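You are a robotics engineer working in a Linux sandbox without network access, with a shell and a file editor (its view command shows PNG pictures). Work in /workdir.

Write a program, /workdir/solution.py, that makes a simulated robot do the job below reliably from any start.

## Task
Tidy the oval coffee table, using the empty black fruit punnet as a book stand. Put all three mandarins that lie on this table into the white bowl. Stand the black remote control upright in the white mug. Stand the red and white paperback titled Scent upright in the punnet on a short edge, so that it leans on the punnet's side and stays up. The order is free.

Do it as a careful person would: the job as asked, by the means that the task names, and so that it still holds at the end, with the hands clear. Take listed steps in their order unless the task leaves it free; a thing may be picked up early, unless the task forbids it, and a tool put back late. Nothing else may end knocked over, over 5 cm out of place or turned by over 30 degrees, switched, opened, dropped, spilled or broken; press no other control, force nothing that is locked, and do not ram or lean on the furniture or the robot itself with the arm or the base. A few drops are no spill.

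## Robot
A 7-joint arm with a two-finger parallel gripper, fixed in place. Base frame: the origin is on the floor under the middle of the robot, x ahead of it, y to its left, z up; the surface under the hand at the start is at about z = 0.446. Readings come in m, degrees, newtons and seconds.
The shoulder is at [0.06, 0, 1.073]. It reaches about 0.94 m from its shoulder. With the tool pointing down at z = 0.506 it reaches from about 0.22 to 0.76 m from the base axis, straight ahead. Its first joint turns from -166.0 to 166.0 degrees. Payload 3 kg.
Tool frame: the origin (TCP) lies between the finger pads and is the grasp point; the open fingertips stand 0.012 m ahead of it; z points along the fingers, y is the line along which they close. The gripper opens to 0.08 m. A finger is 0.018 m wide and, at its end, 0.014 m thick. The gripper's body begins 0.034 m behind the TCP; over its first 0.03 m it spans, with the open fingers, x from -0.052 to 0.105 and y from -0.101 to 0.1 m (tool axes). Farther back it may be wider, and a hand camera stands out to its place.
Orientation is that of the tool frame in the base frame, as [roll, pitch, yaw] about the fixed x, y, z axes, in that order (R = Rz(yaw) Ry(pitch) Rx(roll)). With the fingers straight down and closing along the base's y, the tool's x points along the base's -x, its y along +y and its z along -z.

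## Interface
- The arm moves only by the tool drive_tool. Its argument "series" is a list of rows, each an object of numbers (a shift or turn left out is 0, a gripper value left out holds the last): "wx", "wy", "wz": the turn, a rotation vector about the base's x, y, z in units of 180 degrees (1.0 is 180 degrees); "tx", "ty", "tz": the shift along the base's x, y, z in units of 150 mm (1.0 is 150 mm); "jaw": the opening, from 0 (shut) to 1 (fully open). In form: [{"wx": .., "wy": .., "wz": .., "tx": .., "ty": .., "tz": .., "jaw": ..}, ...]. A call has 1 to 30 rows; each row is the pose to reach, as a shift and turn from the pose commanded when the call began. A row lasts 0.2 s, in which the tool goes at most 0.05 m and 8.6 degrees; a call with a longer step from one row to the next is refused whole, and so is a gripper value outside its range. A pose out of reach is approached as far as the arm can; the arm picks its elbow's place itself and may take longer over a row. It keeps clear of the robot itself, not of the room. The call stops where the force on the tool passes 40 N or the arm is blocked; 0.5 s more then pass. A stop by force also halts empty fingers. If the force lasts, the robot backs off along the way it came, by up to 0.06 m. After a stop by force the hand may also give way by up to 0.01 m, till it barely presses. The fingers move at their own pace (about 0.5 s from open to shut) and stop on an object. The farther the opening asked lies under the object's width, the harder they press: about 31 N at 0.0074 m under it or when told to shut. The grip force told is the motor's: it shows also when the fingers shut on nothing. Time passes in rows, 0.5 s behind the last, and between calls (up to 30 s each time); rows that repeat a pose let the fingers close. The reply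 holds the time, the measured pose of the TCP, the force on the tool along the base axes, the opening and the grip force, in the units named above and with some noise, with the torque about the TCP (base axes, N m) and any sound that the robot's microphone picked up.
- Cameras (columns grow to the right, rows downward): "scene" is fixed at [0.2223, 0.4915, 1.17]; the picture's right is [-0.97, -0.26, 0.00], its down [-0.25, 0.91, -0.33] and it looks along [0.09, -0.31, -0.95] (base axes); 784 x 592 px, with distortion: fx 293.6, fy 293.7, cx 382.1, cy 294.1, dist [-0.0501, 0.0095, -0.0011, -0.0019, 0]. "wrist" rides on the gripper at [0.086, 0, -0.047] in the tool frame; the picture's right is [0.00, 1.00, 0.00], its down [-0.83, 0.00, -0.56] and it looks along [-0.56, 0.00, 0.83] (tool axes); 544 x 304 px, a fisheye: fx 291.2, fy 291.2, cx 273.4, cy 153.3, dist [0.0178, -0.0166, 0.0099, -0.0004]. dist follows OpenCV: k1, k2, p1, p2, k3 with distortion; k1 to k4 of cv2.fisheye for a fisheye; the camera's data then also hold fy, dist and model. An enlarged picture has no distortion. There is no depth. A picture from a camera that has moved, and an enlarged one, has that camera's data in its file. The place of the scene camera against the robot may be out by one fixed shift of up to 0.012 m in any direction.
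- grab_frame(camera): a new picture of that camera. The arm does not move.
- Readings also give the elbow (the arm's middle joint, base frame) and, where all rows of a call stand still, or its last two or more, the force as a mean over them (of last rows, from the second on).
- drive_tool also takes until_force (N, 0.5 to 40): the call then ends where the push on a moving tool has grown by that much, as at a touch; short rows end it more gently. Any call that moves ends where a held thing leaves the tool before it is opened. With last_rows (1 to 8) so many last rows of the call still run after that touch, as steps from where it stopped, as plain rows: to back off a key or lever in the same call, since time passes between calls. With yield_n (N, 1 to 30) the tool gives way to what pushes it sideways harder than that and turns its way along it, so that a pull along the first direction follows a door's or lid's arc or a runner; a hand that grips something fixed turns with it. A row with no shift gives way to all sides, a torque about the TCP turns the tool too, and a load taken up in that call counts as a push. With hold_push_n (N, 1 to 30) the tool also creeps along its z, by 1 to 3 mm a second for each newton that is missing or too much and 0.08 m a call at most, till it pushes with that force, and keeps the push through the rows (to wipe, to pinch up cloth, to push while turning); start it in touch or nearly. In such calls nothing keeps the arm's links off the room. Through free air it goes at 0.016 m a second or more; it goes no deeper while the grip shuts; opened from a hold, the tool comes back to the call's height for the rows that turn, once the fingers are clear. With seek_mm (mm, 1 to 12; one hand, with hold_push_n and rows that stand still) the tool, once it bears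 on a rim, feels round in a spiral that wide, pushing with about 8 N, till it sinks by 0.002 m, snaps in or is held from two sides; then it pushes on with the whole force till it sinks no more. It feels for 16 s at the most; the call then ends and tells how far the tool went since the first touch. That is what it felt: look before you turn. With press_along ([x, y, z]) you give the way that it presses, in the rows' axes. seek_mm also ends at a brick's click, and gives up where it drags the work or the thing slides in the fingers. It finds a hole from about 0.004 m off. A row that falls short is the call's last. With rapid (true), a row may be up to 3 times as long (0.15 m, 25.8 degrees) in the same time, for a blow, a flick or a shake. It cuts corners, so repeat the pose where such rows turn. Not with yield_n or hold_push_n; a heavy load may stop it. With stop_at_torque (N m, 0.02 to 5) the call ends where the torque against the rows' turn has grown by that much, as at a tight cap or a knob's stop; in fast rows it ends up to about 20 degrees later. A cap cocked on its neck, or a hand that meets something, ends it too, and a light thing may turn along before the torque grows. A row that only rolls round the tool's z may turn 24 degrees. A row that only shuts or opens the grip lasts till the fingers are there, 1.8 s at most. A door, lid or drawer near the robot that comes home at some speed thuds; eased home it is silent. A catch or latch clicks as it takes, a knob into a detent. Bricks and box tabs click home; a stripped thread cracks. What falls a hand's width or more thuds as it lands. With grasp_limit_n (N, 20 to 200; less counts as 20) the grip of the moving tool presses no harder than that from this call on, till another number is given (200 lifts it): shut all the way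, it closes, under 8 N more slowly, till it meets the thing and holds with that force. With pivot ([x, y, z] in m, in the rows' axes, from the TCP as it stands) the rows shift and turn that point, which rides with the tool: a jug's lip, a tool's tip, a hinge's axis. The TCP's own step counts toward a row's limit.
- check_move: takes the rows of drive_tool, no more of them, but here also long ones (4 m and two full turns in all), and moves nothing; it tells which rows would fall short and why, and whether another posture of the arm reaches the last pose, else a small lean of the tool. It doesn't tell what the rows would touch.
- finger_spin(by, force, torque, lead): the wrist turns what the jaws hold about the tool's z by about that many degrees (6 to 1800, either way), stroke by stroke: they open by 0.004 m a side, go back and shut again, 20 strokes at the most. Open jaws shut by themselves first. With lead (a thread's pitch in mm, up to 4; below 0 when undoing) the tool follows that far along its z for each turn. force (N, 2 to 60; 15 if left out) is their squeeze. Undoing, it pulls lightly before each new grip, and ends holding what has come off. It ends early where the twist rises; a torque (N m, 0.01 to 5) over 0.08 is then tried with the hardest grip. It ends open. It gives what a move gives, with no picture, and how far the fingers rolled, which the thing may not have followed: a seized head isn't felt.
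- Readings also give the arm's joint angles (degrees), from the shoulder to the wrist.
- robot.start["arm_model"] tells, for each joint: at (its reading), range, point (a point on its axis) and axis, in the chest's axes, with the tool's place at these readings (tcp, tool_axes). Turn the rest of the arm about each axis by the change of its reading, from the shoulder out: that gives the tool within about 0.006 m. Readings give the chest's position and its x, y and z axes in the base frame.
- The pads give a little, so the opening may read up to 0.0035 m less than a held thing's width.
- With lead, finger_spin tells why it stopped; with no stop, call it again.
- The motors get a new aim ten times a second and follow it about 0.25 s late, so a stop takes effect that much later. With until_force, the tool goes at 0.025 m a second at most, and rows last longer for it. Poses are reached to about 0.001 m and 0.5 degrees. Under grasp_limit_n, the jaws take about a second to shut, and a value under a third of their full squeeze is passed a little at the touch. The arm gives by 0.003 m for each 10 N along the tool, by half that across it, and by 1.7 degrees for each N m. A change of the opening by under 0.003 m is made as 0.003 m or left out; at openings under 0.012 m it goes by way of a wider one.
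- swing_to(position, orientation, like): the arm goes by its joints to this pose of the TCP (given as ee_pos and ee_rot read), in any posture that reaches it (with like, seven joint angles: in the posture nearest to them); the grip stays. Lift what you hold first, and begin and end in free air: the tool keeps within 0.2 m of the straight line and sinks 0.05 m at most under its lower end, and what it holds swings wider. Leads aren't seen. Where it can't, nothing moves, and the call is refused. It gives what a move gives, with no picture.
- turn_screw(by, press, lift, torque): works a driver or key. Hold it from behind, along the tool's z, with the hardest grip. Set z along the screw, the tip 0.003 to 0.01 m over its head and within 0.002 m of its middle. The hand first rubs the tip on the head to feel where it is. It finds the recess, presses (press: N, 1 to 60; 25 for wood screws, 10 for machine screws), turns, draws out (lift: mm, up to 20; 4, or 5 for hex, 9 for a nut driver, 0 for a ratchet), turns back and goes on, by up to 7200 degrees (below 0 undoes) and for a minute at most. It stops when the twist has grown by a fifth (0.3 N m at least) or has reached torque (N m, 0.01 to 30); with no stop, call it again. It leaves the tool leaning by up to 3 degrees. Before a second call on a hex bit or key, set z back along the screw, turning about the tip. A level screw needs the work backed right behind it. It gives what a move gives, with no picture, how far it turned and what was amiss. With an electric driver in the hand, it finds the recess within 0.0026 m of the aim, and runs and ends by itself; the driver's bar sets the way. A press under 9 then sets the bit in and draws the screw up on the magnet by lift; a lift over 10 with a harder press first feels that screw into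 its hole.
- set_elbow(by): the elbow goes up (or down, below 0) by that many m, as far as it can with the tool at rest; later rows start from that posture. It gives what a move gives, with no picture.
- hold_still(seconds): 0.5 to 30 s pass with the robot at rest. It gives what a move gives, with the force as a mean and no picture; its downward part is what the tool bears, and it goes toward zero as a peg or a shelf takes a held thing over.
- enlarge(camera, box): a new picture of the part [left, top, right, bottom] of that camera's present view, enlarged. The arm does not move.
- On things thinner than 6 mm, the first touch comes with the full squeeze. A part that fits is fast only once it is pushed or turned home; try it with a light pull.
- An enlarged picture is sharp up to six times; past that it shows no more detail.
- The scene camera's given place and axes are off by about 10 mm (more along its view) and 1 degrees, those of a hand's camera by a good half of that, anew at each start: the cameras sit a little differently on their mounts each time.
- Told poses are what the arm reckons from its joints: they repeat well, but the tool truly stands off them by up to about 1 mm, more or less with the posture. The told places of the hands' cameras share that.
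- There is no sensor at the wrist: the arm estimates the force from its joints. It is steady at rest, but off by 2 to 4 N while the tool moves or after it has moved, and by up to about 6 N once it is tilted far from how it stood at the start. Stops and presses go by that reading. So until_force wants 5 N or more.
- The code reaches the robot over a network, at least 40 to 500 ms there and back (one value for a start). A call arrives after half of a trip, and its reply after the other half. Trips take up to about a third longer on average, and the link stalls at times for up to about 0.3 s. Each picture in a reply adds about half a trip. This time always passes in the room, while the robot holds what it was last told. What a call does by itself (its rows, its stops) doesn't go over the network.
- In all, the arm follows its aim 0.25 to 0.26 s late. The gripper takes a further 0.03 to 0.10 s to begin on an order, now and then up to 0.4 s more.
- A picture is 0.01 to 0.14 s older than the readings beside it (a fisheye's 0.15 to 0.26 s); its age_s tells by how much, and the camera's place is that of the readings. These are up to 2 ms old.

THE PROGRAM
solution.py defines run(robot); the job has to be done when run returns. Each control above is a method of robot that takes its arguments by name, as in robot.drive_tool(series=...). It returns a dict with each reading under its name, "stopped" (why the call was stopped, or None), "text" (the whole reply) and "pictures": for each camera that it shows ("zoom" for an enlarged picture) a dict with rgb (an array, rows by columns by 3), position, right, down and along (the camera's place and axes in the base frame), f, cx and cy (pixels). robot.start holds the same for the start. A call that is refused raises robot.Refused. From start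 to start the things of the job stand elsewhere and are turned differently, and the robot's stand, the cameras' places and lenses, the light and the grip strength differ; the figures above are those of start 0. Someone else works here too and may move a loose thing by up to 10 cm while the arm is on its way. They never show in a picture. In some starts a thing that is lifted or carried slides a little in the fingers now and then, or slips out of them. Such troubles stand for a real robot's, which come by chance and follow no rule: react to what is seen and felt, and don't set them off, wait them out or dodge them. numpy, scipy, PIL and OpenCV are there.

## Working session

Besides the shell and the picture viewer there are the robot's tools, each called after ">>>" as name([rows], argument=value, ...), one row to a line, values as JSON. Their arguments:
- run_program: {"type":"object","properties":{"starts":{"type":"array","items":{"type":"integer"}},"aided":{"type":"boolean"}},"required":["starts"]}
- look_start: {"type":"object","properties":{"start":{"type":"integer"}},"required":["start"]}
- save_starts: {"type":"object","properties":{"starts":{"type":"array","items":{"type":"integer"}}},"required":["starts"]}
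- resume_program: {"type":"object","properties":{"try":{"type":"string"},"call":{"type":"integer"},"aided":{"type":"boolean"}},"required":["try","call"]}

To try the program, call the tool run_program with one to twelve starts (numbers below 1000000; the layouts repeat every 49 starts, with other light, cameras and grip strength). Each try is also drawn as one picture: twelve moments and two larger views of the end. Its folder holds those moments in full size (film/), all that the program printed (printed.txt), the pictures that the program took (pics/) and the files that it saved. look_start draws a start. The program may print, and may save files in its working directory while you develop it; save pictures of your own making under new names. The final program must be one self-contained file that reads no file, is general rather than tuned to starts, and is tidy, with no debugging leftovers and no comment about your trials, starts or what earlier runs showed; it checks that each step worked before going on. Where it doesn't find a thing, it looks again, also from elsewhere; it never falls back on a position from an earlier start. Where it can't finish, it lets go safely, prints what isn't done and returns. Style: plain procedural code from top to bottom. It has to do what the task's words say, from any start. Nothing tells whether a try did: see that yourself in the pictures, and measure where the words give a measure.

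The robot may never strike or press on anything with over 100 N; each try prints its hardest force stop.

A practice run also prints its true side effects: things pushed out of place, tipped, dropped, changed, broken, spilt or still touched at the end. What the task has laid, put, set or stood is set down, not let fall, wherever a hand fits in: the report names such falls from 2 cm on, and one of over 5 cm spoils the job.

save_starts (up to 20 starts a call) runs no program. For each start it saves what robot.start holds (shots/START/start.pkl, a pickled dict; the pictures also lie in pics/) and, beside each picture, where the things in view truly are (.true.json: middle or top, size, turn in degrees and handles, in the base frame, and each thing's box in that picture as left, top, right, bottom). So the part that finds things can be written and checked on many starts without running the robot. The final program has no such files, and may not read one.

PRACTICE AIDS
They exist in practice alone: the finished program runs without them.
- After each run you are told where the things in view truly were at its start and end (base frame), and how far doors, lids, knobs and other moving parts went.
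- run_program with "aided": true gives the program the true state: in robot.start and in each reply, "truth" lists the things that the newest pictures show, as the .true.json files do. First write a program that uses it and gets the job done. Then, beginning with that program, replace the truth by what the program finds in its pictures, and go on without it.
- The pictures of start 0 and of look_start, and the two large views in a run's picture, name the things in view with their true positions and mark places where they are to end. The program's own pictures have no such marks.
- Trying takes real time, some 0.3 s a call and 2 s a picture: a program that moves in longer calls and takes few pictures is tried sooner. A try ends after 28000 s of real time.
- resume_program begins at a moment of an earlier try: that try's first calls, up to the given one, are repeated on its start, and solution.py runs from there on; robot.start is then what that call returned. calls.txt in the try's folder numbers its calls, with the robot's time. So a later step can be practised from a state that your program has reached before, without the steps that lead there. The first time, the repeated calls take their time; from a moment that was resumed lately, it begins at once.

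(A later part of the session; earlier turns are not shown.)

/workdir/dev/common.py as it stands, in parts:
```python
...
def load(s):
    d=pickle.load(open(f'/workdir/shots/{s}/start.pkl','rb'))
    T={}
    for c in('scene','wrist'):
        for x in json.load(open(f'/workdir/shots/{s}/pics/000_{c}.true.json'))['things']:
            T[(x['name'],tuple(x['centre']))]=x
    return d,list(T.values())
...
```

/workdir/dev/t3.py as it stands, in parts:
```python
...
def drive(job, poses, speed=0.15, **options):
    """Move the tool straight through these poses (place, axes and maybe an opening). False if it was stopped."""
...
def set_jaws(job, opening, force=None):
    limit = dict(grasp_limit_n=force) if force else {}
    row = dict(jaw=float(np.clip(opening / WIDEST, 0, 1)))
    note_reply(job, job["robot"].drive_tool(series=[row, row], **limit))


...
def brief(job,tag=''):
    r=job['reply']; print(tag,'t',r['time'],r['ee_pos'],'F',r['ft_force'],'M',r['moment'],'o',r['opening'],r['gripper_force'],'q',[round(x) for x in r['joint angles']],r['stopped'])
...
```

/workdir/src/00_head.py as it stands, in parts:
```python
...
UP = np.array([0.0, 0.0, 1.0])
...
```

```bash
cd /workdir && cat dev/common.py dev/tw.py dev/aid.py dev/mk.sh dev/dry.py dev/show.py dev/e3.py; head -60 runs/010_start12/printed.txt
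```

```text
import json,pickle,numpy as np,cv2
def load(s):
    d=pickle.load(open(f'/workdir/shots/{s}/start.pkl','rb'))
    T={}
    for c in('scene','wrist'):
        for x in json.load(open(f'/workdir/shots/{s}/pics/000_{c}.true.json'))['things']:
            T[(x['name'],tuple(x['centre']))]=x
    return d,list(T.values())
def get(T,n): return [x for x in T if x['name']==n]
def project(p,P):
    P=np.asarray(P,float); Q=P-p['position']
    x=Q@p['right'];y=Q@p['down'];z=Q@p['along']
    k=p.get('dist'); fy=p.get('fy',p['f'])
    if k is None: a,b=x/z,y/z
    elif p['model']=='fisheye':
        r=np.hypot(x,y)+1e-12; t=np.arctan2(r,z); t2=t*t
        td=t*(1+t2*(k[0]+t2*(k[1]+t2*(k[2]+t2*k[3])))); a=x/r*td;b=y/r*td
    else:
        a=x/z;b=y/z;r2=a*a+b*b; g=1+r2*(k[0]+r2*(k[1]+r2*k[4]))
        a,b=a*g+2*k[2]*a*b+k[3]*(r2+2*a*a),b*g+k[2]*(r2+2*b*b)+2*k[3]*a*b
        a=np.where((z>0)&(r2<4),a,1e4)
    return np.stack([p['f']*a+p['cx'],fy*b+p['cy']],-1)
def mont(ims,n):
    h=max(i.shape[0] for i in ims); w=max(i.shape[1] for i in ims)
    ims=[cv2.copyMakeBorder(i,0,h-i.shape[0],0,w-i.shape[1],cv2.BORDER_CONSTANT) for i in ims]
    while len(ims)%n: ims.append(np.zeros_like(ims[0]))
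    return np.vstack([np.hstack(ims[i:i+n]) for i in range(0,len(ims),n)])
def rays(p,uv):
    uv=np.asarray(uv,float).reshape(-1,1,2); K=np.array([[p['f'],0,p['cx']],[0,p.get('fy',p['f']),p['cy']],[0,0,1]])
    if p.get('dist') is None: n=cv2.undistortPoints(uv,K,None)
    elif p['model']=='fisheye': n=cv2.fisheye.undistortPoints(uv,K,np.array(p['dist']))
    else: n=cv2.undistortPoints(uv,K,np.array(p['dist']))
    n=n.reshape(-1,2); return n[:,:1]*p['right']+n[:,1:]*p['down']+p['along']
def onplane(p,uv,z):
    d=rays(p,uv); return p['position']+d*((z-p['position'][2])/d[:,2:])
def loadpic(base):
    p=json.load(open(base+'.json'))
    for k in('position','right','down','along'): p[k]=np.array(p[k])
    p['rgb']=cv2.imread(base+'.png')[:,:,::-1].copy(); return p
# world from truth
def truth_world(T):
    g=lambda n:[x for x in T if x['name']==n]
    p=g('fruit punnet')[0]; a=np.radians(p['yaw']+116-45); c=np.array(p['centre']); z=c[2]-0.086
    f=lambda u,v: np.array([c[0],c[1],z])+unit(a)*u+unit(a+np.pi/2)*v
    W=dict(table=dict(place=f(0.49,0.045),yaw=a,half=np.array([0.595,0.29])))
    B={}
    B['punnet']=[block(c,z,z+0.13,0.02,(0.073,0.043),np.radians(p['yaw']))]
    B['cake']=[block(f(0.021,-0.031),z,z+0.042,0,(0.148,0.093),np.radians(p['yaw']+4))]
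    B['bottle']=[block(f(0.68,0.175),z,z+0.24,0.04),block(f(0.68,0.175),z,z+0.318,0.02)]
    B['vase']=[block(f(0.82,0.02),z,z+0.2,0.056),block(f(0.83,0.045),z+0.2,z+0.43,0.16)]
    for i,m in enumerate(g('mandarin')): B['m%d'%i]=[block(m['centre'],z,z+0.044,0.024)]
    for m in g('rice bowl'): B['bowl']=[block(m['centre'],z,z+0.056,0.06)]
    for m in g('mug'):
        y=np.radians(m['yaw']); cc=np.array(m['centre'])-unit(y)*0.0155
        B['mug']=[block(cc,z,z+0.092,0.038),block(cc+unit(y)*0.05,z,z+0.08,0.008,(0.015,0),y)]
    for m in g('television remote'): B['remote']=[block(m['centre'],z,z+0.019,0,(0.022,0.083),np.radians(m['yaw']))]
    for m in g('paperback'): B['book']=[block(m['centre'],z,z+0.016,0,(0.094,0.064),np.radians(m['yaw']))]
    W['B']=B; return W
def blk(W,*skip): return [b for k,v in W['B'].items() if k not in skip for b in v]
np.set_printoptions(precision=3,suppress=True,linewidth=170)
def brief(job,tag=''):
    r=job['reply']; print(tag,'t',r['time'],r['ee_pos'],'F',r['ft_force'],'M',r['moment'],'o',r['opening'],r['gripper_force'],'q',[round(x) for x in r['joint angles']],r['stopped'])
def begin(robot):
    job=dict(robot=robot,arm=build_arm(robot.start) if 'arm_model' in robot.start else None,T=[])
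    note_reply(job,robot.start); merge(job,robot.start['truth']); return job
def merge(job,T):
    names={x['name'] for x in T}
    job['T']=[x for x in job['T'] if x['name'] not in names]+[x for x in T if 'button' not in x['name']]
    job['W']=truth_world(job['T']); job['table']=job.get('table') or job['W']['table']; job['z']=job['table']['place'][2]
def snap(job,cam='scene',show=(),box=None):
    r=job['robot'].grab_frame(camera=cam) if box is None else job['robot'].enlarge(camera=cam,box=box)
    merge(job,r['truth'])
    for x in r['truth']:
        if x['name'] in show: print('   true',x['name'],x['centre'],'yaw',x['yaw'],'tilt',x['tilt'],x['foot_top_z'])
    return r
def zoom_on(job,P,half=50,show=()):
    p=job['robot'].start['pictures']['scene']; q=np.array(P)-p['position']; 
    u=p['cx']+p['f']*(q@p['right'])/(q@p['along']); v=p['cy']+p['f']*(q@p['down'])/(q@p['along'])
    u=min(max(u,half*1.33),784-half*1.33); v=min(max(v,half),592-half)
    return snap(job,'scene',show,[int(u-half*1.33),int(v-half),int(u+half*1.33),int(v+half)])
def G(job,n): return [x for x in job['T'] if x['name']==n]
def fmt(b): return 'NONE' if b is None else f"{b['note']} c{b['cost']:.1f} s{np.degrees(b['slack']):.0f} r{b['room']*1000:.0f} g{b['gap']*1000:.0f} q{np.degrees(b['joints'][0]).round().astype(int)}"
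def edge(table,t):
    R=turn(UP*table['yaw']); h=table['half']
    n=R@np.array([np.cos(t)/h[0],np.sin(t)/h[1],0])
    return table['place']+R@np.array([np.cos(t)*h[0],np.sin(t)*h[1],0]),n/np.linalg.norm(n)
#!/bin/bash
cd /workdir; cat src/00_head.py src/10_arm.py src/20_plan.py src/30_move.py dev/tw.py dev/aid.py $1 > solution.py
# kinematic stand-in for the robot: checks that plans exist, no physics
import sys,runpy; sys.path.insert(0,'/workdir/dev')
from common import *
from scipy.spatial.transform import Rotation as Rot
M=runpy.run_path('/workdir/solution.py')
class Dry:
    class Refused(Exception): pass
    def __init__(s,n):
        d,T=load(n); s.start=dict(d,truth=T); s.T=T; s.arm=M['build_arm'](d); s.arm['range']=np.radians(d['arm_model']['range']); s.q=np.radians([d['joint angles']]); s.o=0.08
    def rep(s):
        p,R=M['forward'](s.arm,s.q)[:2]
        return dict(s.start,ee_pos=p[0].round(4).tolist(),ee_rot=Rot.from_matrix(R[0]).as_euler('xyz',True).tolist(),opening=s.o,**{'joint angles':np.degrees(s.q[0]).tolist()})
    def swing_to(s,position,orientation,like): s.q=np.radians([like]); return s.rep()
    def drive_tool(s,series,**k):
        p,R=M['forward'](s.arm,s.q)[:2]
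        for r in series:
            g=lambda *a:np.array([r.get(x,0) for x in a])
            s.q,e=M['inverse'](s.arm,s.q,p+g('tx','ty','tz')*0.15,Rot.from_rotvec(g('wx','wy','wz')*np.pi).as_matrix()@R,10); s.o=r.get('jaw',s.o/0.08)*0.08
        return s.rep()
    def grab_frame(s,**k): return s.rep()
    enlarge=hold_still=grab_frame
if __name__=='__main__':
    for n in sys.argv[1:]:
        print('=====',n)
        try: M['run'](Dry(int(n)))
        except Exception as e: print('EXC',repr(e))
import sys,glob; sys.path.insert(0,'/workdir/dev')
from common import *
run=sorted(glob.glob(f'/workdir/runs/{sys.argv[1]}*'))[-1]; sel=sys.argv[2]; n=int(sys.argv[3]); H=int(sys.argv[4]) if len(sys.argv)>4 else 300
fs=sorted(glob.glob(run+'/pics/*.png'))
if ':' in sel: a,b=sel.split(':'); fs=fs[int(a or 0):int(b) if b else None]
else: fs=[f for f in fs if int(f.split('/')[-1].split('_')[0]) in map(int,sel.split(','))]
ims=[]
for f in fs:
    im=cv2.imread(f); im=cv2.resize(im,None,fx=H/im.shape[0],fy=H/im.shape[0],interpolation=cv2.INTER_AREA); im=im[:,max(0,(im.shape[1]-H*4//3)//2):][:,:H*4//3].copy(); cv2.putText(im,f.split('/')[-1][:-4],(4,16),0,0.5,(255,255,255),1); ims.append(im)
cv2.imwrite('/workdir/view/a.jpg',mont(ims,n))
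def book_pose(job):
    b=G(job,'paperback')[0]; c=np.array(b['centre']); return c,np.radians(b['yaw'])
def run(robot):
    job=begin(robot); z=job['z']; S=job['arm']['shoulder']; tb=job['table']; W=job['W']
    B=blk(W,'book','m0','m1','m2'); a=np.radians(20)
    c,yaw=book_pose(job); opts=[]
    for t in np.radians(np.arange(-130,-49,3)):
        e,n=edge(tb,t); az=heading(-n)
        for side in(-1,1):
            R=tool_axes(az+side*np.pi/2,np.pi/2-a,az)
            end=e+n*0.035+UP*0.008; p=end+R[:,2]*0.014; foot=end-n*0.187
            R9=tool_axes(az+side*np.pi/2,0.0,az)
            up=(p+UP*0.064-n*0.011,R); top=(end-n*0.1+UP*0.25,R9)
            opts.append((np.linalg.norm(end-n*0.093-c)*2,[(p+n*0.05,R),(p,R),up,between(up,top,0.33),between(up,top,0.66),top],(t,side)))
    g=choose(job,opts,hand_balls(0.05),B); print('grasp',fmt(g))
    e,n=edge(tb,g['note'][0]); goal=e+n*(0.035-0.0935); gyaw=heading(-n); goal[2]=z+0.016; c[2]=z+0.016
    opts=[]; d=wrap(gyaw-yaw)
    for f in np.radians([90,-90,0,180]):
        opts.append((abs(np.cos(f))*0.5,[(c+UP*0.07,tool_axes(yaw+f))]+[(c+(goal-c)*k+UP*0.012,tool_axes(yaw+f+d*k)) for k in np.linspace(0,1,6)]+[(goal+UP*0.07,tool_axes(yaw+f+d))],f))
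    b=choose(job,opts,hand_balls(0.07),B); print('drag',fmt(b),np.degrees(d),goal,np.degrees(gyaw))
    set_jaws(job,0.07); print(travel(job,b['joints'][0],blk(W))); brief(job)
    p,R=b['poses'][1]
    drive(job,[(p+UP*0.01,R)],0.08); brief(job,'near')
    drive(job,[(p-UP*0.01,R)],0.008,until_force=6); brief(job,'touch %s'%((job['pose'][0]-p)*1000))
    dz=job['pose'][0][2]-p[2]
    drive(job,[(q+UP*dz,R) for q,R in b['poses'][2:-1]],0.06,hold_push_n=8); brief(job,'dragged')
    drive(job,b['poses'][-1:]); snap(job,show=('paperback',))
    c,yaw=book_pose(job); end=c-unit(yaw)*0.0935; R=tool_axes(yaw+g['note'][1]*np.pi/2,np.pi/2-a,yaw); n=-unit(yaw)
    upv=R[:,1]*np.sign(R[2,1]); p=end+R[:,2]*0.014+upv*0.004
    set_jaws(job,0.055); print(travel(job,g['joints'][0],blk(job['W'])))
    drive(job,[(p+n*0.04,R),(p,R)],0.06); brief(job,'in'); snap(job,'wrist'); zoom_on(job,end,80,('paperback',))
    set_jaws(job,0.031); brief(job,'narrow')
    foot=end-n*0.187
    drive(job,[(p+(foot+(n*np.cos(x)+UP*np.sin(x))*0.187-end),R,0.031-0.008*x/a) for x in np.linspace(0,a,6)[1:]],0.04); brief(job,'raised'); snap(job,'wrist',('paperback',))
    set_jaws(job,0,200); brief(job,'shut'); snap(job,'wrist',('paperback',)); zoom_on(job,end,80,('paperback',))
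    drive(job,[shifted(job,UP*0.02),g['poses'][-1]],0.1); brief(job,'up'); snap(job,'wrist',('paperback',)); snap(job,'wrist',box=[0,0,544,304]); snap(job)
    pn=G(job,'fruit punnet')[0]; m=np.array(pn['centre']); y=np.radians(pn['yaw']); opts=[]; lean=np.radians(17)
    for f in (0,np.pi):
        for side in(-1,1):
            R=tool_axes(y+f); v=side*unit(y+np.pi/2); foot=np.array([*m[:2],z+0.049])+v*0.022
            L=turn(np.cross(UP,v)*lean); p=foot+UP*0.173
            opts.append((0,[(p+UP*0.11,R),(p,R),(foot+L@UP*0.173,L@R),(foot+L@UP*0.25,L@R)],(f,side)))
    b=choose(job,opts,hand_balls(0.03),B); print('place',fmt(b))
    load=np.array([(x,0,zz,0.012) for x in np.linspace(-0.056,0.056,5) for zz in np.linspace(0,0.165,7)])
    print(travel(job,b['joints'][0],B,load)); brief(job); snap(job,'wrist',('paperback',)); snap(job,'wrist',box=[0,0,544,304])
    p,R=b['poses'][1]; drive(job,[(p+UP*0.015,R)],0.08); brief(job,'near'); 
    drive(job,[(p-UP*0.015,R)],0.008,until_force=6); brief(job,'touch %s'%((job['pose'][0]-p)*1000)); zoom_on(job,m,70,('paperback','fruit punnet'))
    dz=job['pose'][0][2]-p[2]+0.002
    drive(job,[(b['poses'][2][0]+UP*dz,b['poses'][2][1])],0.04); brief(job,'leaned'); zoom_on(job,m,70,('paperback','fruit punnet'))
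    for w in (0.022,0.03,0.04,0.05): set_jaws(job,w); snap(job,'wrist',('paperback',))
    drive(job,b['poses'][3:],0.05); brief(job,'off'); robot.hold_still(seconds=3); zoom_on(job,m,70,('paperback','fruit punnet'))
grasp (np.float64(-1.4311699866353502), 1) c1.5 s4 r49 g56 q[-65  90  10 102  78  57  80]
drag 1.5707963267948966 c0.5 s18 r52 g38 q[-24  69  12 105 -61  13 -81] 9.918576407916149 [ 0.479 -0.046  0.466] 41.91857640791615
True
 t 9.6 [0.5703, -0.0352, 0.536] F [-0.3, -0.2, 1.0] M [-0.06, -0.01, -0.01] o 0.07 0.0 q [-25, 70, 12, 105, -61, 13, -82] None
near t 11.1 [0.5698, -0.0344, 0.488] F [0.7, 1.6, 0.6] M [-0.22, 0.03, 0.09] o 0.07 0.1 q [-23, 77, 10, 97, -61, 12, -82] None
touch [ 0.  -0.4  0.1] t 13.4 [0.57, -0.0354, 0.4781] F [-0.2, -0.8, 0.8] M [-0.15, -0.11, 0.07] o 0.07 0.0 q [-22, 79, 10, 95, -61, 12, -82] stopped in row 8: the force on the tool changed by as much as was asked; the commanded pose now lies on the row's line, as far along as the tool got
dragged t 16.0 [0.4946, -0.0449, 0.4784] F [-0.2, 1.3, 0.3] M [-0.12, 0.16, 0.05] o 0.07 0.1 q [-14, 76, -3, 105, -72, -2, -73] stopped in row 10: the force on the tool passed its limit at 40 N (the readings are from after the stop); the commanded pose is now the measured one
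   true paperback [0.512, -0.043, 0.458] yaw 35.0 tilt 0 [0.45, 0.466]
True
in t 28.0 [0.4414, -0.0928, 0.4547] F [-11.5, -6.9, -5.8] M [-0.17, 0.32, -0.42] o 0.0564 5.2 q [-64, 92, 18, 102, 90, 50, 75] None
   true paperback [0.512, -0.043, 0.458] yaw 35.0 tilt 0 [0.45, 0.466]
narrow t 29.2 [0.4404, -0.0937, 0.4492] F [-0.8, 4.0, 0.7] M [0.06, 0.11, -0.7] o 0.0527 0.0 q [-63, 93, 17, 101, 91, 50, 75] stopped in row 1: the force on the tool passed its limit at 55 N (the readings are from after the stop); the commanded pose is now the measured one
raised t 30.1 [0.4393, -0.0935, 0.4487] F [-2.7, 3.0, -1.3] M [0.28, -0.29, -0.66] o 0.0435 40.2 q [-63, 93, 17, 101, 90, 50, 75] stopped in row 2: the force on the tool passed its limit at 55 N (the readings are from after the stop); the commanded pose is now the measured one
   true paperback [0.512, -0.043, 0.458] yaw 35.0 tilt 0 [0.45, 0.466]
shut t 36.1 [0.4393, -0.0937, 0.4487] F [-2.6, 2.5, -2.0] M [0.16, -0.5, -0.52] o 0.0433 40.6 q [-63, 93, 17, 101, 90, 50, 75] None
   true paperback [0.512, -0.043, 0.458] yaw 35.0 tilt 0 [0.45, 0.466]
   true paperback [0.512, -0.043, 0.458] yaw 35.0 tilt 0 [0.45, 0.466]
up t 37.5 [0.4398, -0.0938, 0.4495] F [0.7, 1.5, 2.4] M [-0.03, 0.28, -0.43] o 0.0534 0.0 q [-64, 93, 17, 101, 90, 51, 75] stopped in row 2: the force on the tool passed its limit at 50 N (the readings are from after the stop); the commanded pose is now the measured one
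   true paperback [0.512, -0.043, 0.458] yaw 35.0 tilt 0 [0.45, 0.466]
place (3.141592653589793, 1) c0.4 s35 r72 g71 q[ 23  40  39 122 -46  34  39]
False
 t 39.1 [0.4399, -0.0901, 0.4513] F [-2.0, 2.1, 1.1] M [-0.15, 0.18, -0.6] o 0.0495 0.0 q [-61, 92, 16, 101, 88, 50, 74] the force on the tool passed its limit at 49 N (the readings are from after the stop); the commanded pose is now the measured one
   true paperback [0.512, -0.043, 0.458] yaw 35.0 tilt 0 [0.45, 0.466]
near t 40.6 [0.4399, -0.0886, 0.4532] F [-0.5, 2.0, 1.2] M [-0.11, 0.27, -0.41] o 0.0534 0.6 q [-62, 91, 18, 103, 93, 47, 70] stopped in row 3: the force on the tool passed its limit at 57 N (the readings are from after the stop); the commanded pose is now the measured one
touch [ 147.749 -591.218 -218.4  ] t 41.9 [0.4402, -0.0882, 0.4536] F [-1.3, 0.3, -4.0] M [-0.06, 0.17, -0.3] o 0.0539 1.7 q [-62, 91, 18, 103, 93, 47, 70] stopped in row 3: the force on the tool changed by as much as was asked; the commanded pose now lies on the row's line, as far along as the tool got
   true paperback [0.512, -0.043, 0.458] yaw 35.0 tilt 0 [0.45, 0.466]
   true fruit punnet [0.274, 0.515, 0.536] yaw -123.0 tilt 0 [0.492, 0.58]
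leaned t 43.8 [0.4357, -0.0746, 0.4511] F [2.6, 0.6, -5.4] M [0.02, 0.05, -0.3] o 0.0565 2.3 q [-62, 90, 20, 106, 103, 41, 64] stopped in row 6: the force on the tool passed its limit at 45 N (the readings are from after the stop); the commanded pose is now the measured one
   true paperback [0.512, -0.043, 0.458] yaw 35.0 tilt 0 [0.45, 0.466]
   true fruit punnet [0.274, 0.515, 0.536] yaw -123.0 tilt 0 [0.492, 0.58]
   true paperback [0.512, -0.043, 0.458] yaw 35.0 tilt 0 [0.45, 0.466]
   true paperback [0.512, -0.043, 0.458] yaw 35.0 tilt 0 [0.45, 0.466]
   true paperback [0.512, -0.043, 0.458] yaw 36.0 tilt 0 [0.45, 0.466]
   true paperback [0.512, -0.043, 0.458] yaw 36.0 tilt 0 [0.45, 0.466]
off t 60.6 [0.435, -0.0743, 0.4492] F [-2.8, -3.0, 5.1] M [0.38, -0.2, -0.15] o 0.0534 13.2 q [-62, 90, 20, 106, 107, 40, 60] stopped in row 3: the force on the tool passed its limit at 63 N (the readings are from after the stop); the commanded pose is now the measured one
   true paperback [0.512, -0.043, 0.458] yaw 36.0 tilt 0 [0.45, 0.466]
   true fruit punnet [0.274, 0.515, 0.536] yaw -123.0 tilt 0 [0.492, 0.58]
```

```bash
cd /workdir && ls runs/010_start12 runs/010_start12/pics && cut -c1-700 runs/010_start12/calls.txt | head -12; python dev/show.py 010 0:6 3 300
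```

```text
runs/010_start12:
calls.txt
film
film.png
pics
printed.txt
solution.py

runs/010_start12/pics:
000_scene.json
000_scene.png
000_wrist.json
000_wrist.png
014_scene.json
014_scene.png
022_wrist.json
022_wrist.png
023_zoom.json
023_zoom.png
027_wrist.json
027_wrist.png
030_wrist.json
030_wrist.png
031_zoom.json
031_zoom.png
033_wrist.json
033_wrist.png
034_zoom.json
034_zoom.png
035_scene.json
035_scene.png
037_wrist.json
037_wrist.png
038_zoom.json
038_zoom.png
041_zoom.json
041_zoom.png
044_zoom.json
044_zoom.png
046_wrist.json
046_wrist.png
049_wrist.json
049_wrist.png
052_wrist.json
052_wrist.png
054_wrist.json
054_wrist.png
058_zoom.json
058_zoom.png
1 1.3 s drive_tool
2 3.4 s swing_to
3 5.2 s swing_to
4 7.0 s swing_to
5 8.6 s swing_to
6 9.6 s swing_to
7 11.1 s drive_tool
8 13.4 s drive_tool
9 16.0 s drive_tool
10 17.0 s drive_tool
11 17.1 s grab_frame
12 18.4 s drive_tool
```

View /workdir/view/a.jpg

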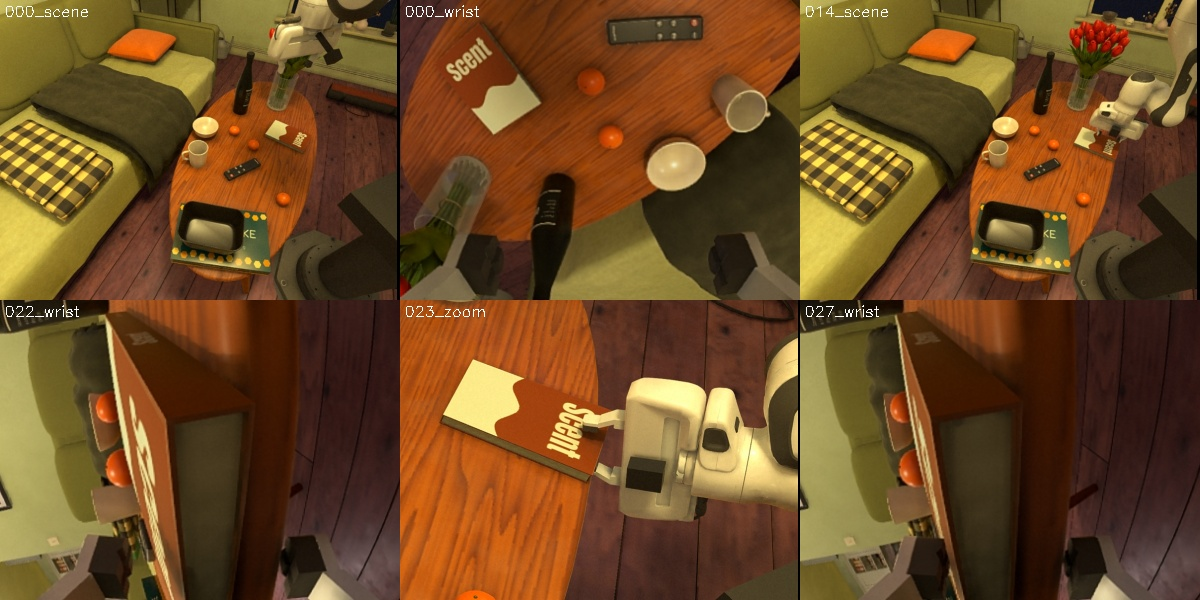

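```bash
cd /workdir && python - <<'E'
s=open('dev/e3.py').read()
s=s.replace("end=e+n*0.035","end=e+n*0.05").replace("goal=e+n*(0.035-0.0935)","goal=e+n*(0.05-0.0935)")
s=s.replace("""    drive(job,[(q+UP*dz,R) for q,R in b['poses'][2:-1]],0.06,hold_push_n=8); brief(job,'dragged')
""","""    dz-=0.003
    for q,R in b['poses'][1:-1]:
        ok=drive(job,[(q+UP*dz,R)],0.06); brief(job,'dragged')
        if not ok: return
""")
s=s.replace("drive(job,[(p+n*0.04,R),(p,R)],0.06); brief(job,'in');","ok=drive(job,[(p+n*0.04,R)],0.06) and drive(job,[(p,R)],0.025,until_force=8); brief(job,'in');")
s=s.replace("    set_jaws(job,0.031)","    if not ok: return\n    set_jaws(job,0.031)")
open('dev/e3.py','w').write(s)
E
bash dev/mk.sh dev/e3.py; python dev/dry.py 12 | cut -c1-150 | head -8
```

```text
===== 12
grasp (np.float64(-1.2217304763960306), -1) c1.5 s3 r56 g23 q[-60  94   9  79  66  64 -79]
drag 1.5707963267948966 c0.6 s18 r51 g38 q[-24  69  12 105 -61  13 -81] 16.059462317833113 [ 0.551 -0.139  0.466] 48.05946231783311
True
 t 0.0 [0.57, -0.035, 0.536] F [0.0, 0.0, 0.0] M [0.0, 0.0, 0.0] o 0.07 0.0 q [-24, 69, 12, 105, -61, 13, -81] None
near t 0.0 [0.57, -0.035, 0.488] F [0.0, 0.0, 0.0] M [0.0, 0.0, 0.0] o 0.07 0.0 q [-23, 77, 10, 97, -61, 12, -82] None
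touch [  0.   0. -10.] t 0.0 [0.57, -0.035, 0.468] F [0.0, 0.0, 0.0] M [0.0, 0.0, 0.0] o 0.07 0.0 q [-22, 81, 10, 94, -61, 12, -82] None
dragged t 0.0 [0.57, -0.035, 0.465] F [0.0, 0.0, 0.0] M [0.0, 0.0, 0.0] o 0.07 0.0 q [-22, 81, 10, 93, -61, 12, -82] None
```

>>> run_program(starts=[12], aided=true)

```text
start 12: the program ran to its end; ended at 69 s after 56 calls; force stops 0; side effects: none; picture: runs/011_start12/film.png
truly, at the start (base frame, m): mandarin middle [0.573, 0.161, 0.47], turned 104.0 degrees; rice bowl middle [0.736, 0.327, 0.478], turned 33.0 degrees; mandarin middle [0.687, 0.197, 0.47], turned 163.0 degrees; television remote middle [0.48, 0.27, 0.459], turned 6.0 degrees; mug middle [0.594, 0.439, 0.496], turned 79.0 degrees; paperback middle [0.57, -0.035, 0.458], turned 32.0 degrees; fruit punnet middle [0.274, 0.515, 0.536], turned -123.0 degrees; mandarin middle [0.298, 0.205, 0.47], turned -166.0 degrees; bottle cap middle [0.828, 0.083, 0.759], turned 11.0 degrees; remote volume down button middle [0.469, 0.273, 0.469], slid to -0.0 (shut 0.0, open 0.002); remote channel down button middle [0.491, 0.276, 0.469], slid to -0.0 (shut 0.0, open 0.002); remote volume up button middle [0.466, 0.297, 0.469], slid to -0.0 (shut 0.0, open 0.002); remote channel up button middle [0.488, 0.299, 0.469], slid to -0.0 (shut 0.0, open 0.002)
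truly, at the end (base frame, m): mandarin middle [0.573, 0.161, 0.47], turned 104.0 degrees; rice bowl middle [0.736, 0.327, 0.478], turned 33.0 degrees; television remote middle [0.48, 0.27, 0.459], turned 6.0 degrees; mug middle [0.594, 0.439, 0.496], turned 79.0 degrees; paperback middle [0.292, 0.502, 0.563], turned 147.0 degrees; fruit punnet middle [0.27, 0.518, 0.536], turned -123.0 degrees; mandarin middle [0.298, 0.205, 0.47], turned -166.0 degrees; cake box middle [0.262, 0.479, 0.471], turned -119.0 degrees; remote power button middle [0.463, 0.333, 0.469], slid to -0.0 (shut 0.0, open 0.002); remote mute button middle [0.484, 0.335, 0.469], slid to -0.0 (shut 0.0, open 0.002); remote volume up button middle [0.466, 0.297, 0.469], slid to -0.0 (shut 0.0, open 0.002); remote channel up button middle [0.488, 0.299, 0.469], slid to -0.0 (shut 0.0, open 0.002); remote volume down button middle [0.469, 0.273, 0.469], slid to -0.0 (shut 0.0, open 0.002); remote channel down button middle [0.491, 0.276, 0.469], slid to -0.0 (shut 0.0, open 0.002)
truly, parts that move: remote volume down button slides from 0 (shut) to 2 (open) mm: -0 at the start, -0 to -0 on the way, -0 at the end; remote channel down button slides from 0 (shut) to 2 (open) mm: -0 at the start, -0 to -0 on the way, -0 at the end; remote volume up button slides from 0 (shut) to 2 (open) mm: -0 at the start, -0 to -0 on the way, -0 at the end; remote channel up button slides from 0 (shut) to 2 (open) mm: -0 at the start, -0 to -0 on the way, -0 at the end; remote mute button slides from 0 (shut) to 2 (open) mm: -0 at the start, -0 to -0 on the way, -0 at the end; remote power button slides from 0 (shut) to 2 (open) mm: -0 at the start, -0 to -0 on the way, -0 at the end
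3.6 [0.4912, -0.202, 0.4569] F [-0.4, 1.6, 1.8] M [-0.17, 0.06, -0.44] o 0.031 0.1 q [-59, 93, 13, 82, 69, 59, -80] None
raised t 36.8 [0.4992, -0.1949, 0.5205] F [0.2, 2.9, -0.5] M [-0.27, 0.13, -0.62] o 0.0226 0.4 q [-60, 82, 15, 96, 71, 56, -82] None
   true paperback [0.552, -0.138, 0.49] yaw 47.0 tilt 20 [0.45, 0.529]
shut t 38.2 [0.499, -0.1948, 0.5202] F [0.7, 2.3, 2.5] M [-0.46, 0.35, -0.43] o 0.0159 39.7 q [-60, 82, 15, 96, 71, 56, -82] None
   true paperback [0.553, -0.137, 0.492] yaw 47.0 tilt 20 [0.452, 0.532]
   true paperback [0.553, -0.137, 0.492] yaw 47.0 tilt 20 [0.452, 0.532]
up t 42.1 [0.5551, -0.1345, 0.7093] F [0.5, -0.3, -2.8] M [0.05, 0.32, -0.15] o 0.0159 39.4 q [9, 41, -18, 127, 42, 18, -4] None
   true paperback [0.554, -0.134, 0.624] yaw 113.0 tilt 90 [0.53, 0.719]
place (3.141592653589793, 1) c0.2 s44 r85 g71 q[ 65  30   0 125   0  25   8]
True
 t 48.3 [0.2939, 0.5022, 0.7826] F [0.8, -0.4, -1.9] M [-0.25, 0.09, -0.11] o 0.0159 40.1 q [65, 30, 0, 125, 0, 25, 8] None
   true paperback [0.293, 0.501, 0.698] yaw -132.0 tilt 90 [0.604, 0.793]
near t 50.5 [0.2932, 0.5027, 0.6861] F [0.9, 0.1, -1.9] M [-0.11, 0.22, 0.02] o 0.0159 40.7 q [65, 45, 0, 119, -1, 16, 8] None
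touch [-0.451 -0.418  2.8  ] t 53.4 [0.292, 0.5026, 0.6748] F [-0.1, 0.6, -1.5] M [-0.24, 0.25, 0.08] o 0.0159 40.0 q [65, 46, 0, 118, -1, 15, 8] stopped in row 12: the force on the tool changed by as much as was asked; the commanded pose now lies on the row's line, as far along as the tool got
   true paperback [0.291, 0.502, 0.59] yaw -138.0 tilt 90 [0.496, 0.684]
   true fruit punnet [0.274, 0.515, 0.536] yaw -123.0 tilt 0 [0.492, 0.58]
leaned t 56.6 [0.3341, 0.4766, 0.6688] F [0.0, -0.3, -0.3] M [-0.14, -0.24, -0.07] o 0.0159 39.9 q [36, 50, 20, 118, 4, 16, -12] None
   true paperback [0.313, 0.49, 0.589] yaw 149.0 tilt 73 [0.496, 0.681]
   true fruit punnet [0.274, 0.515, 0.536] yaw -123.0 tilt 0 [0.492, 0.58]
   true paperback [0.312, 0.489, 0.587] yaw 147.0 tilt 71 [0.496, 0.678]
   true paperback [0.313, 0.488, 0.587] yaw 147.0 tilt 70 [0.496, 0.677]
   true paperback [0.315, 0.487, 0.586] yaw 147.0 tilt 68 [0.496, 0.676]
   true paperback [0.317, 0.486, 0.585] yaw 147.0 tilt 67 [0.496, 0.674]
off t 64.8 [0.3537, 0.4636, 0.7384] F [0.2, -0.8, 2.0] M [-0.19, -0.11, 0.05] o 0.05 0.0 q [30, 40, 23, 123, 6, 22, -14] None
   true paperback [0.292, 0.502, 0.563] yaw 147.0 tilt 40 [0.496, 0.629]
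   true fruit punnet [0.27, 0.518, 0.536] yaw -123.0 tilt 0 [0.492, 0.58]
```

```bash
cd /workdir && head -16 runs/011_start12/printed.txt | cut -c1-170; python dev/show.py 011 2: 5 240
```

```text
grasp (np.float64(-1.2217304763960306), -1) c1.5 s3 r56 g23 q[-60  94   9  79  66  64 -79]
drag 1.5707963267948966 c0.6 s18 r51 g38 q[-24  69  12 105 -61  13 -81] 16.059462317833113 [ 0.551 -0.139  0.466] 48.05946231783311
True
 t 9.6 [0.5694, -0.0352, 0.5362] F [-1.0, -0.6, 0.4] M [0.04, -0.03, 0.0] o 0.07 0.0 q [-24, 69, 12, 105, -62, 13, -81] None
near t 11.1 [0.5704, -0.0343, 0.4874] F [0.4, 1.9, -0.2] M [-0.25, 0.0, 0.08] o 0.07 0.1 q [-23, 78, 11, 97, -62, 12, -81] None
touch [ 0.7  0.1 -0. ] t 13.6 [0.5707, -0.0349, 0.478] F [-0.4, 0.2, 0.8] M [-0.14, -0.2, 0.08] o 0.07 0.1 q [-23, 79, 11, 95, -61, 12, -82] stopped in row 10: the force 
dragged t 14.4 [0.5707, -0.035, 0.478] F [1.5, 2.1, 7.7] M [-0.39, 0.12, 0.04] o 0.0698 0.1 q [-23, 79, 11, 95, -61, 12, -82] None
dragged t 15.5 [0.5678, -0.054, 0.478] F [-0.1, 3.7, 13.7] M [-0.39, 0.55, 0.12] o 0.0696 0.1 q [-25, 79, 11, 95, -62, 12, -86] None
dragged t 16.5 [0.5639, -0.0761, 0.4778] F [1.6, 8.6, 20.9] M [-0.81, 0.76, -0.21] o 0.0692 0.0 q [-28, 79, 11, 95, -63, 12, -92] None
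dragged t 17.5 [0.5595, -0.0989, 0.4779] F [0.5, 5.7, 28.3] M [-0.75, 0.51, -0.27] o 0.0694 0.1 q [-31, 79, 11, 95, -63, 13, -98] None
dragged t 18.6 [0.5558, -0.1146, 0.4778] F [1.7, 14.8, 35.7] M [-1.02, 0.81, -0.55] o 0.069 0.0 q [-33, 79, 12, 95, -64, 13, -102] None
dragged t 19.9 [0.5504, -0.1489, 0.4778] F [-2.6, -2.6, 37.2] M [-0.72, 0.89, -0.27] o 0.07 0.4 q [-37, 80, 12, 94, -65, 13, -109] None
   true paperback [0.545, -0.145, 0.458] yaw 47.0 tilt 0 [0.45, 0.466]
True
in t 32.0 [0.4911, -0.2019, 0.4566] F [-0.9, 1.9, 1.2] M [-0.18, 0.01, -0.5] o 0.055 0.1 q [-59, 93, 13, 82, 68, 59, -80] None
   true paperback [0.545, -0.145, 0.458] yaw 47.0 tilt 0 [0.45, 0.466]
```

View /workdir/view/a.jpg

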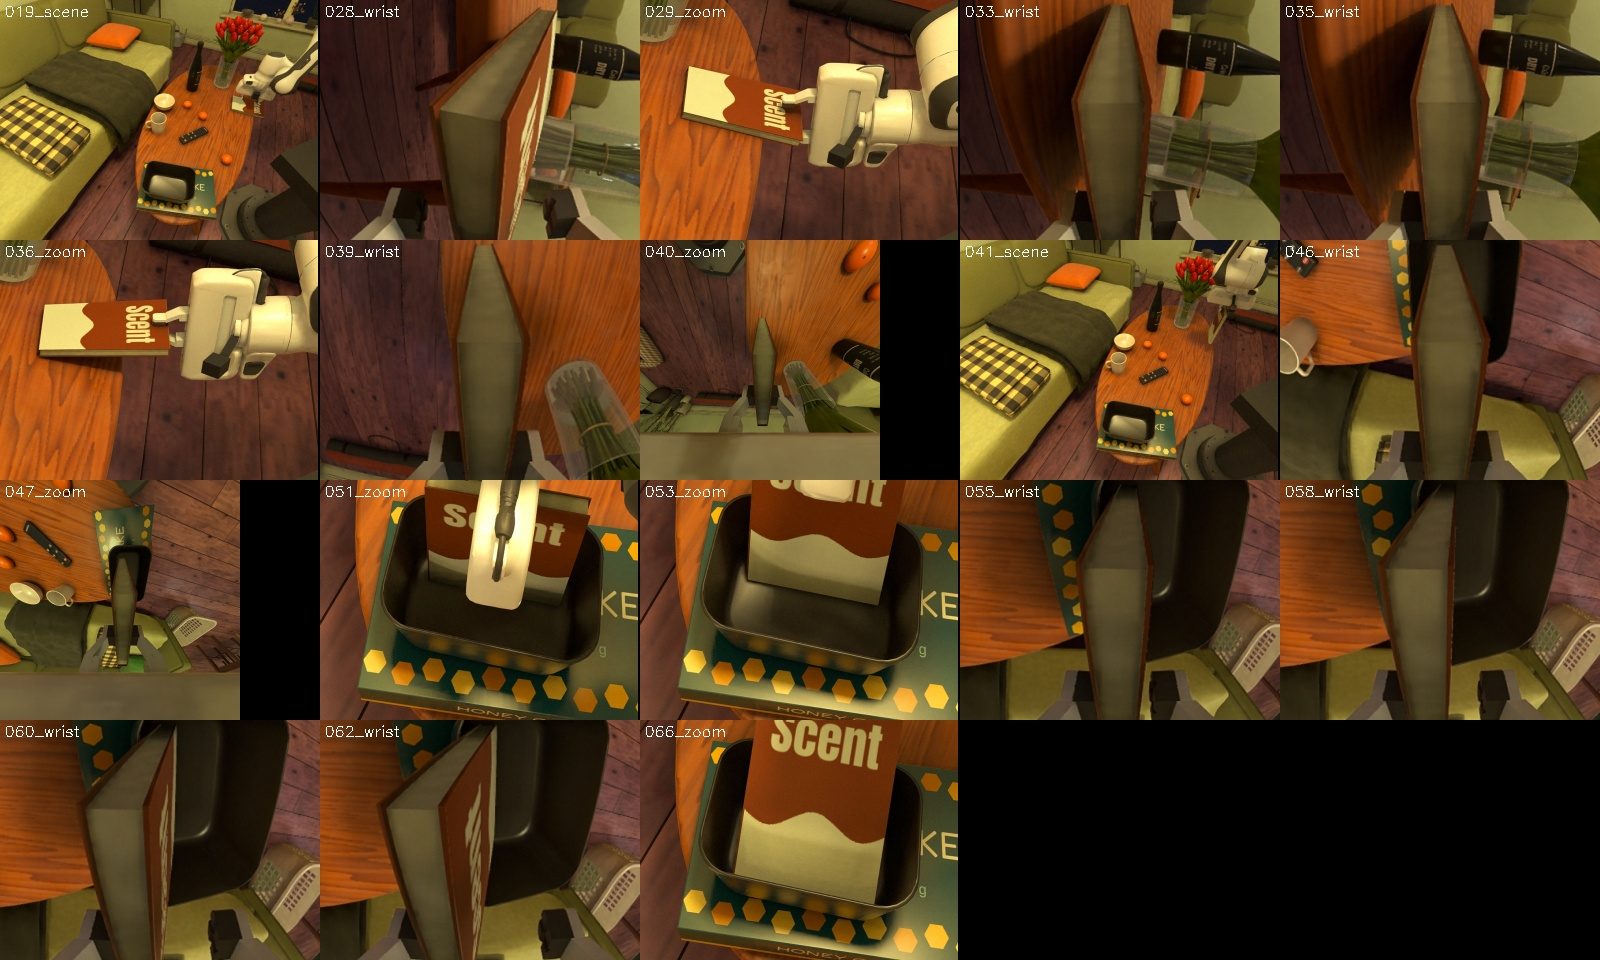

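```bash
cd /workdir && cat runs/011_start12/calls.txt | tr '\n' ';'; python - <<'E'
import json
d=json.load(open('shots/12/pics/000_scene.true.json'))
print([k for k in d])
for x in d['things']:
    if x['name'] in('fruit punnet','paperback','cake box'): print(x)
E
```

```text
1 1.3 s drive_tool;2 3.3 s swing_to;3 5.1 s swing_to;4 6.9 s swing_to;5 8.6 s swing_to;6 9.6 s swing_to;7 11.1 s drive_tool;8 13.6 s drive_tool;9 14.4 s drive_tool;10 15.5 s drive_tool;11 16.5 s drive_tool;12 17.5 s drive_tool;13 18.6 s drive_tool;14 19.9 s drive_tool;15 21.1 s drive_tool;16 21.2 s grab_frame;17 22.5 s drive_tool;18 24.2 s swing_to;19 25.8 s swing_to;20 27.4 s swing_to;21 29.0 s swing_to;22 29.8 s drive_tool;23 32.0 s drive_tool;24 32.1 s grab_frame;25 32.3 s enlarge;26 33.6 s drive_tool;27 36.8 s drive_tool;28 36.9 s grab_frame;29 38.2 s drive_tool;30 38.3 s grab_frame;31 38.5 s enlarge;32 42.1 s drive_tool;33 42.2 s grab_frame;34 42.4 s enlarge;35 42.6 s grab_frame;36 44.4 s swing_to;37 46.0 s swing_to;38 48.3 s swing_to;39 48.4 s grab_frame;40 48.6 s enlarge;41 50.5 s drive_tool;42 53.4 s drive_tool;43 53.5 s enlarge;44 56.6 s drive_tool;45 56.7 s enlarge;46 58.0 s drive_tool;47 58.1 s grab_frame;48 59.2 s drive_tool;49 59.3 s grab_frame;50 60.7 s drive_tool;51 60.9 s grab_frame;52 62.4 s drive_tool;53 62.5 s grab_frame;54 64.8 s drive_tool;55 68.4 s hold_still;56 68.5 s enlarge;['time_s', 'things']
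{'name': 'paperback', 'centre': [0.57, -0.035, 0.458], 'size': [0.187, 0.128, 0.016], 'yaw': 32.0, 'tilt': 0, 'foot_top_z': [0.45, 0.466], 'box': [522, 236, 616, 304]}
{'name': 'fruit punnet', 'centre': [0.274, 0.515, 0.536], 'size': [0.185, 0.125, 0.088], 'yaw': -123.0, 'tilt': 0, 'foot_top_z': [0.492, 0.58], 'box': [349, 396, 483, 504]}
```

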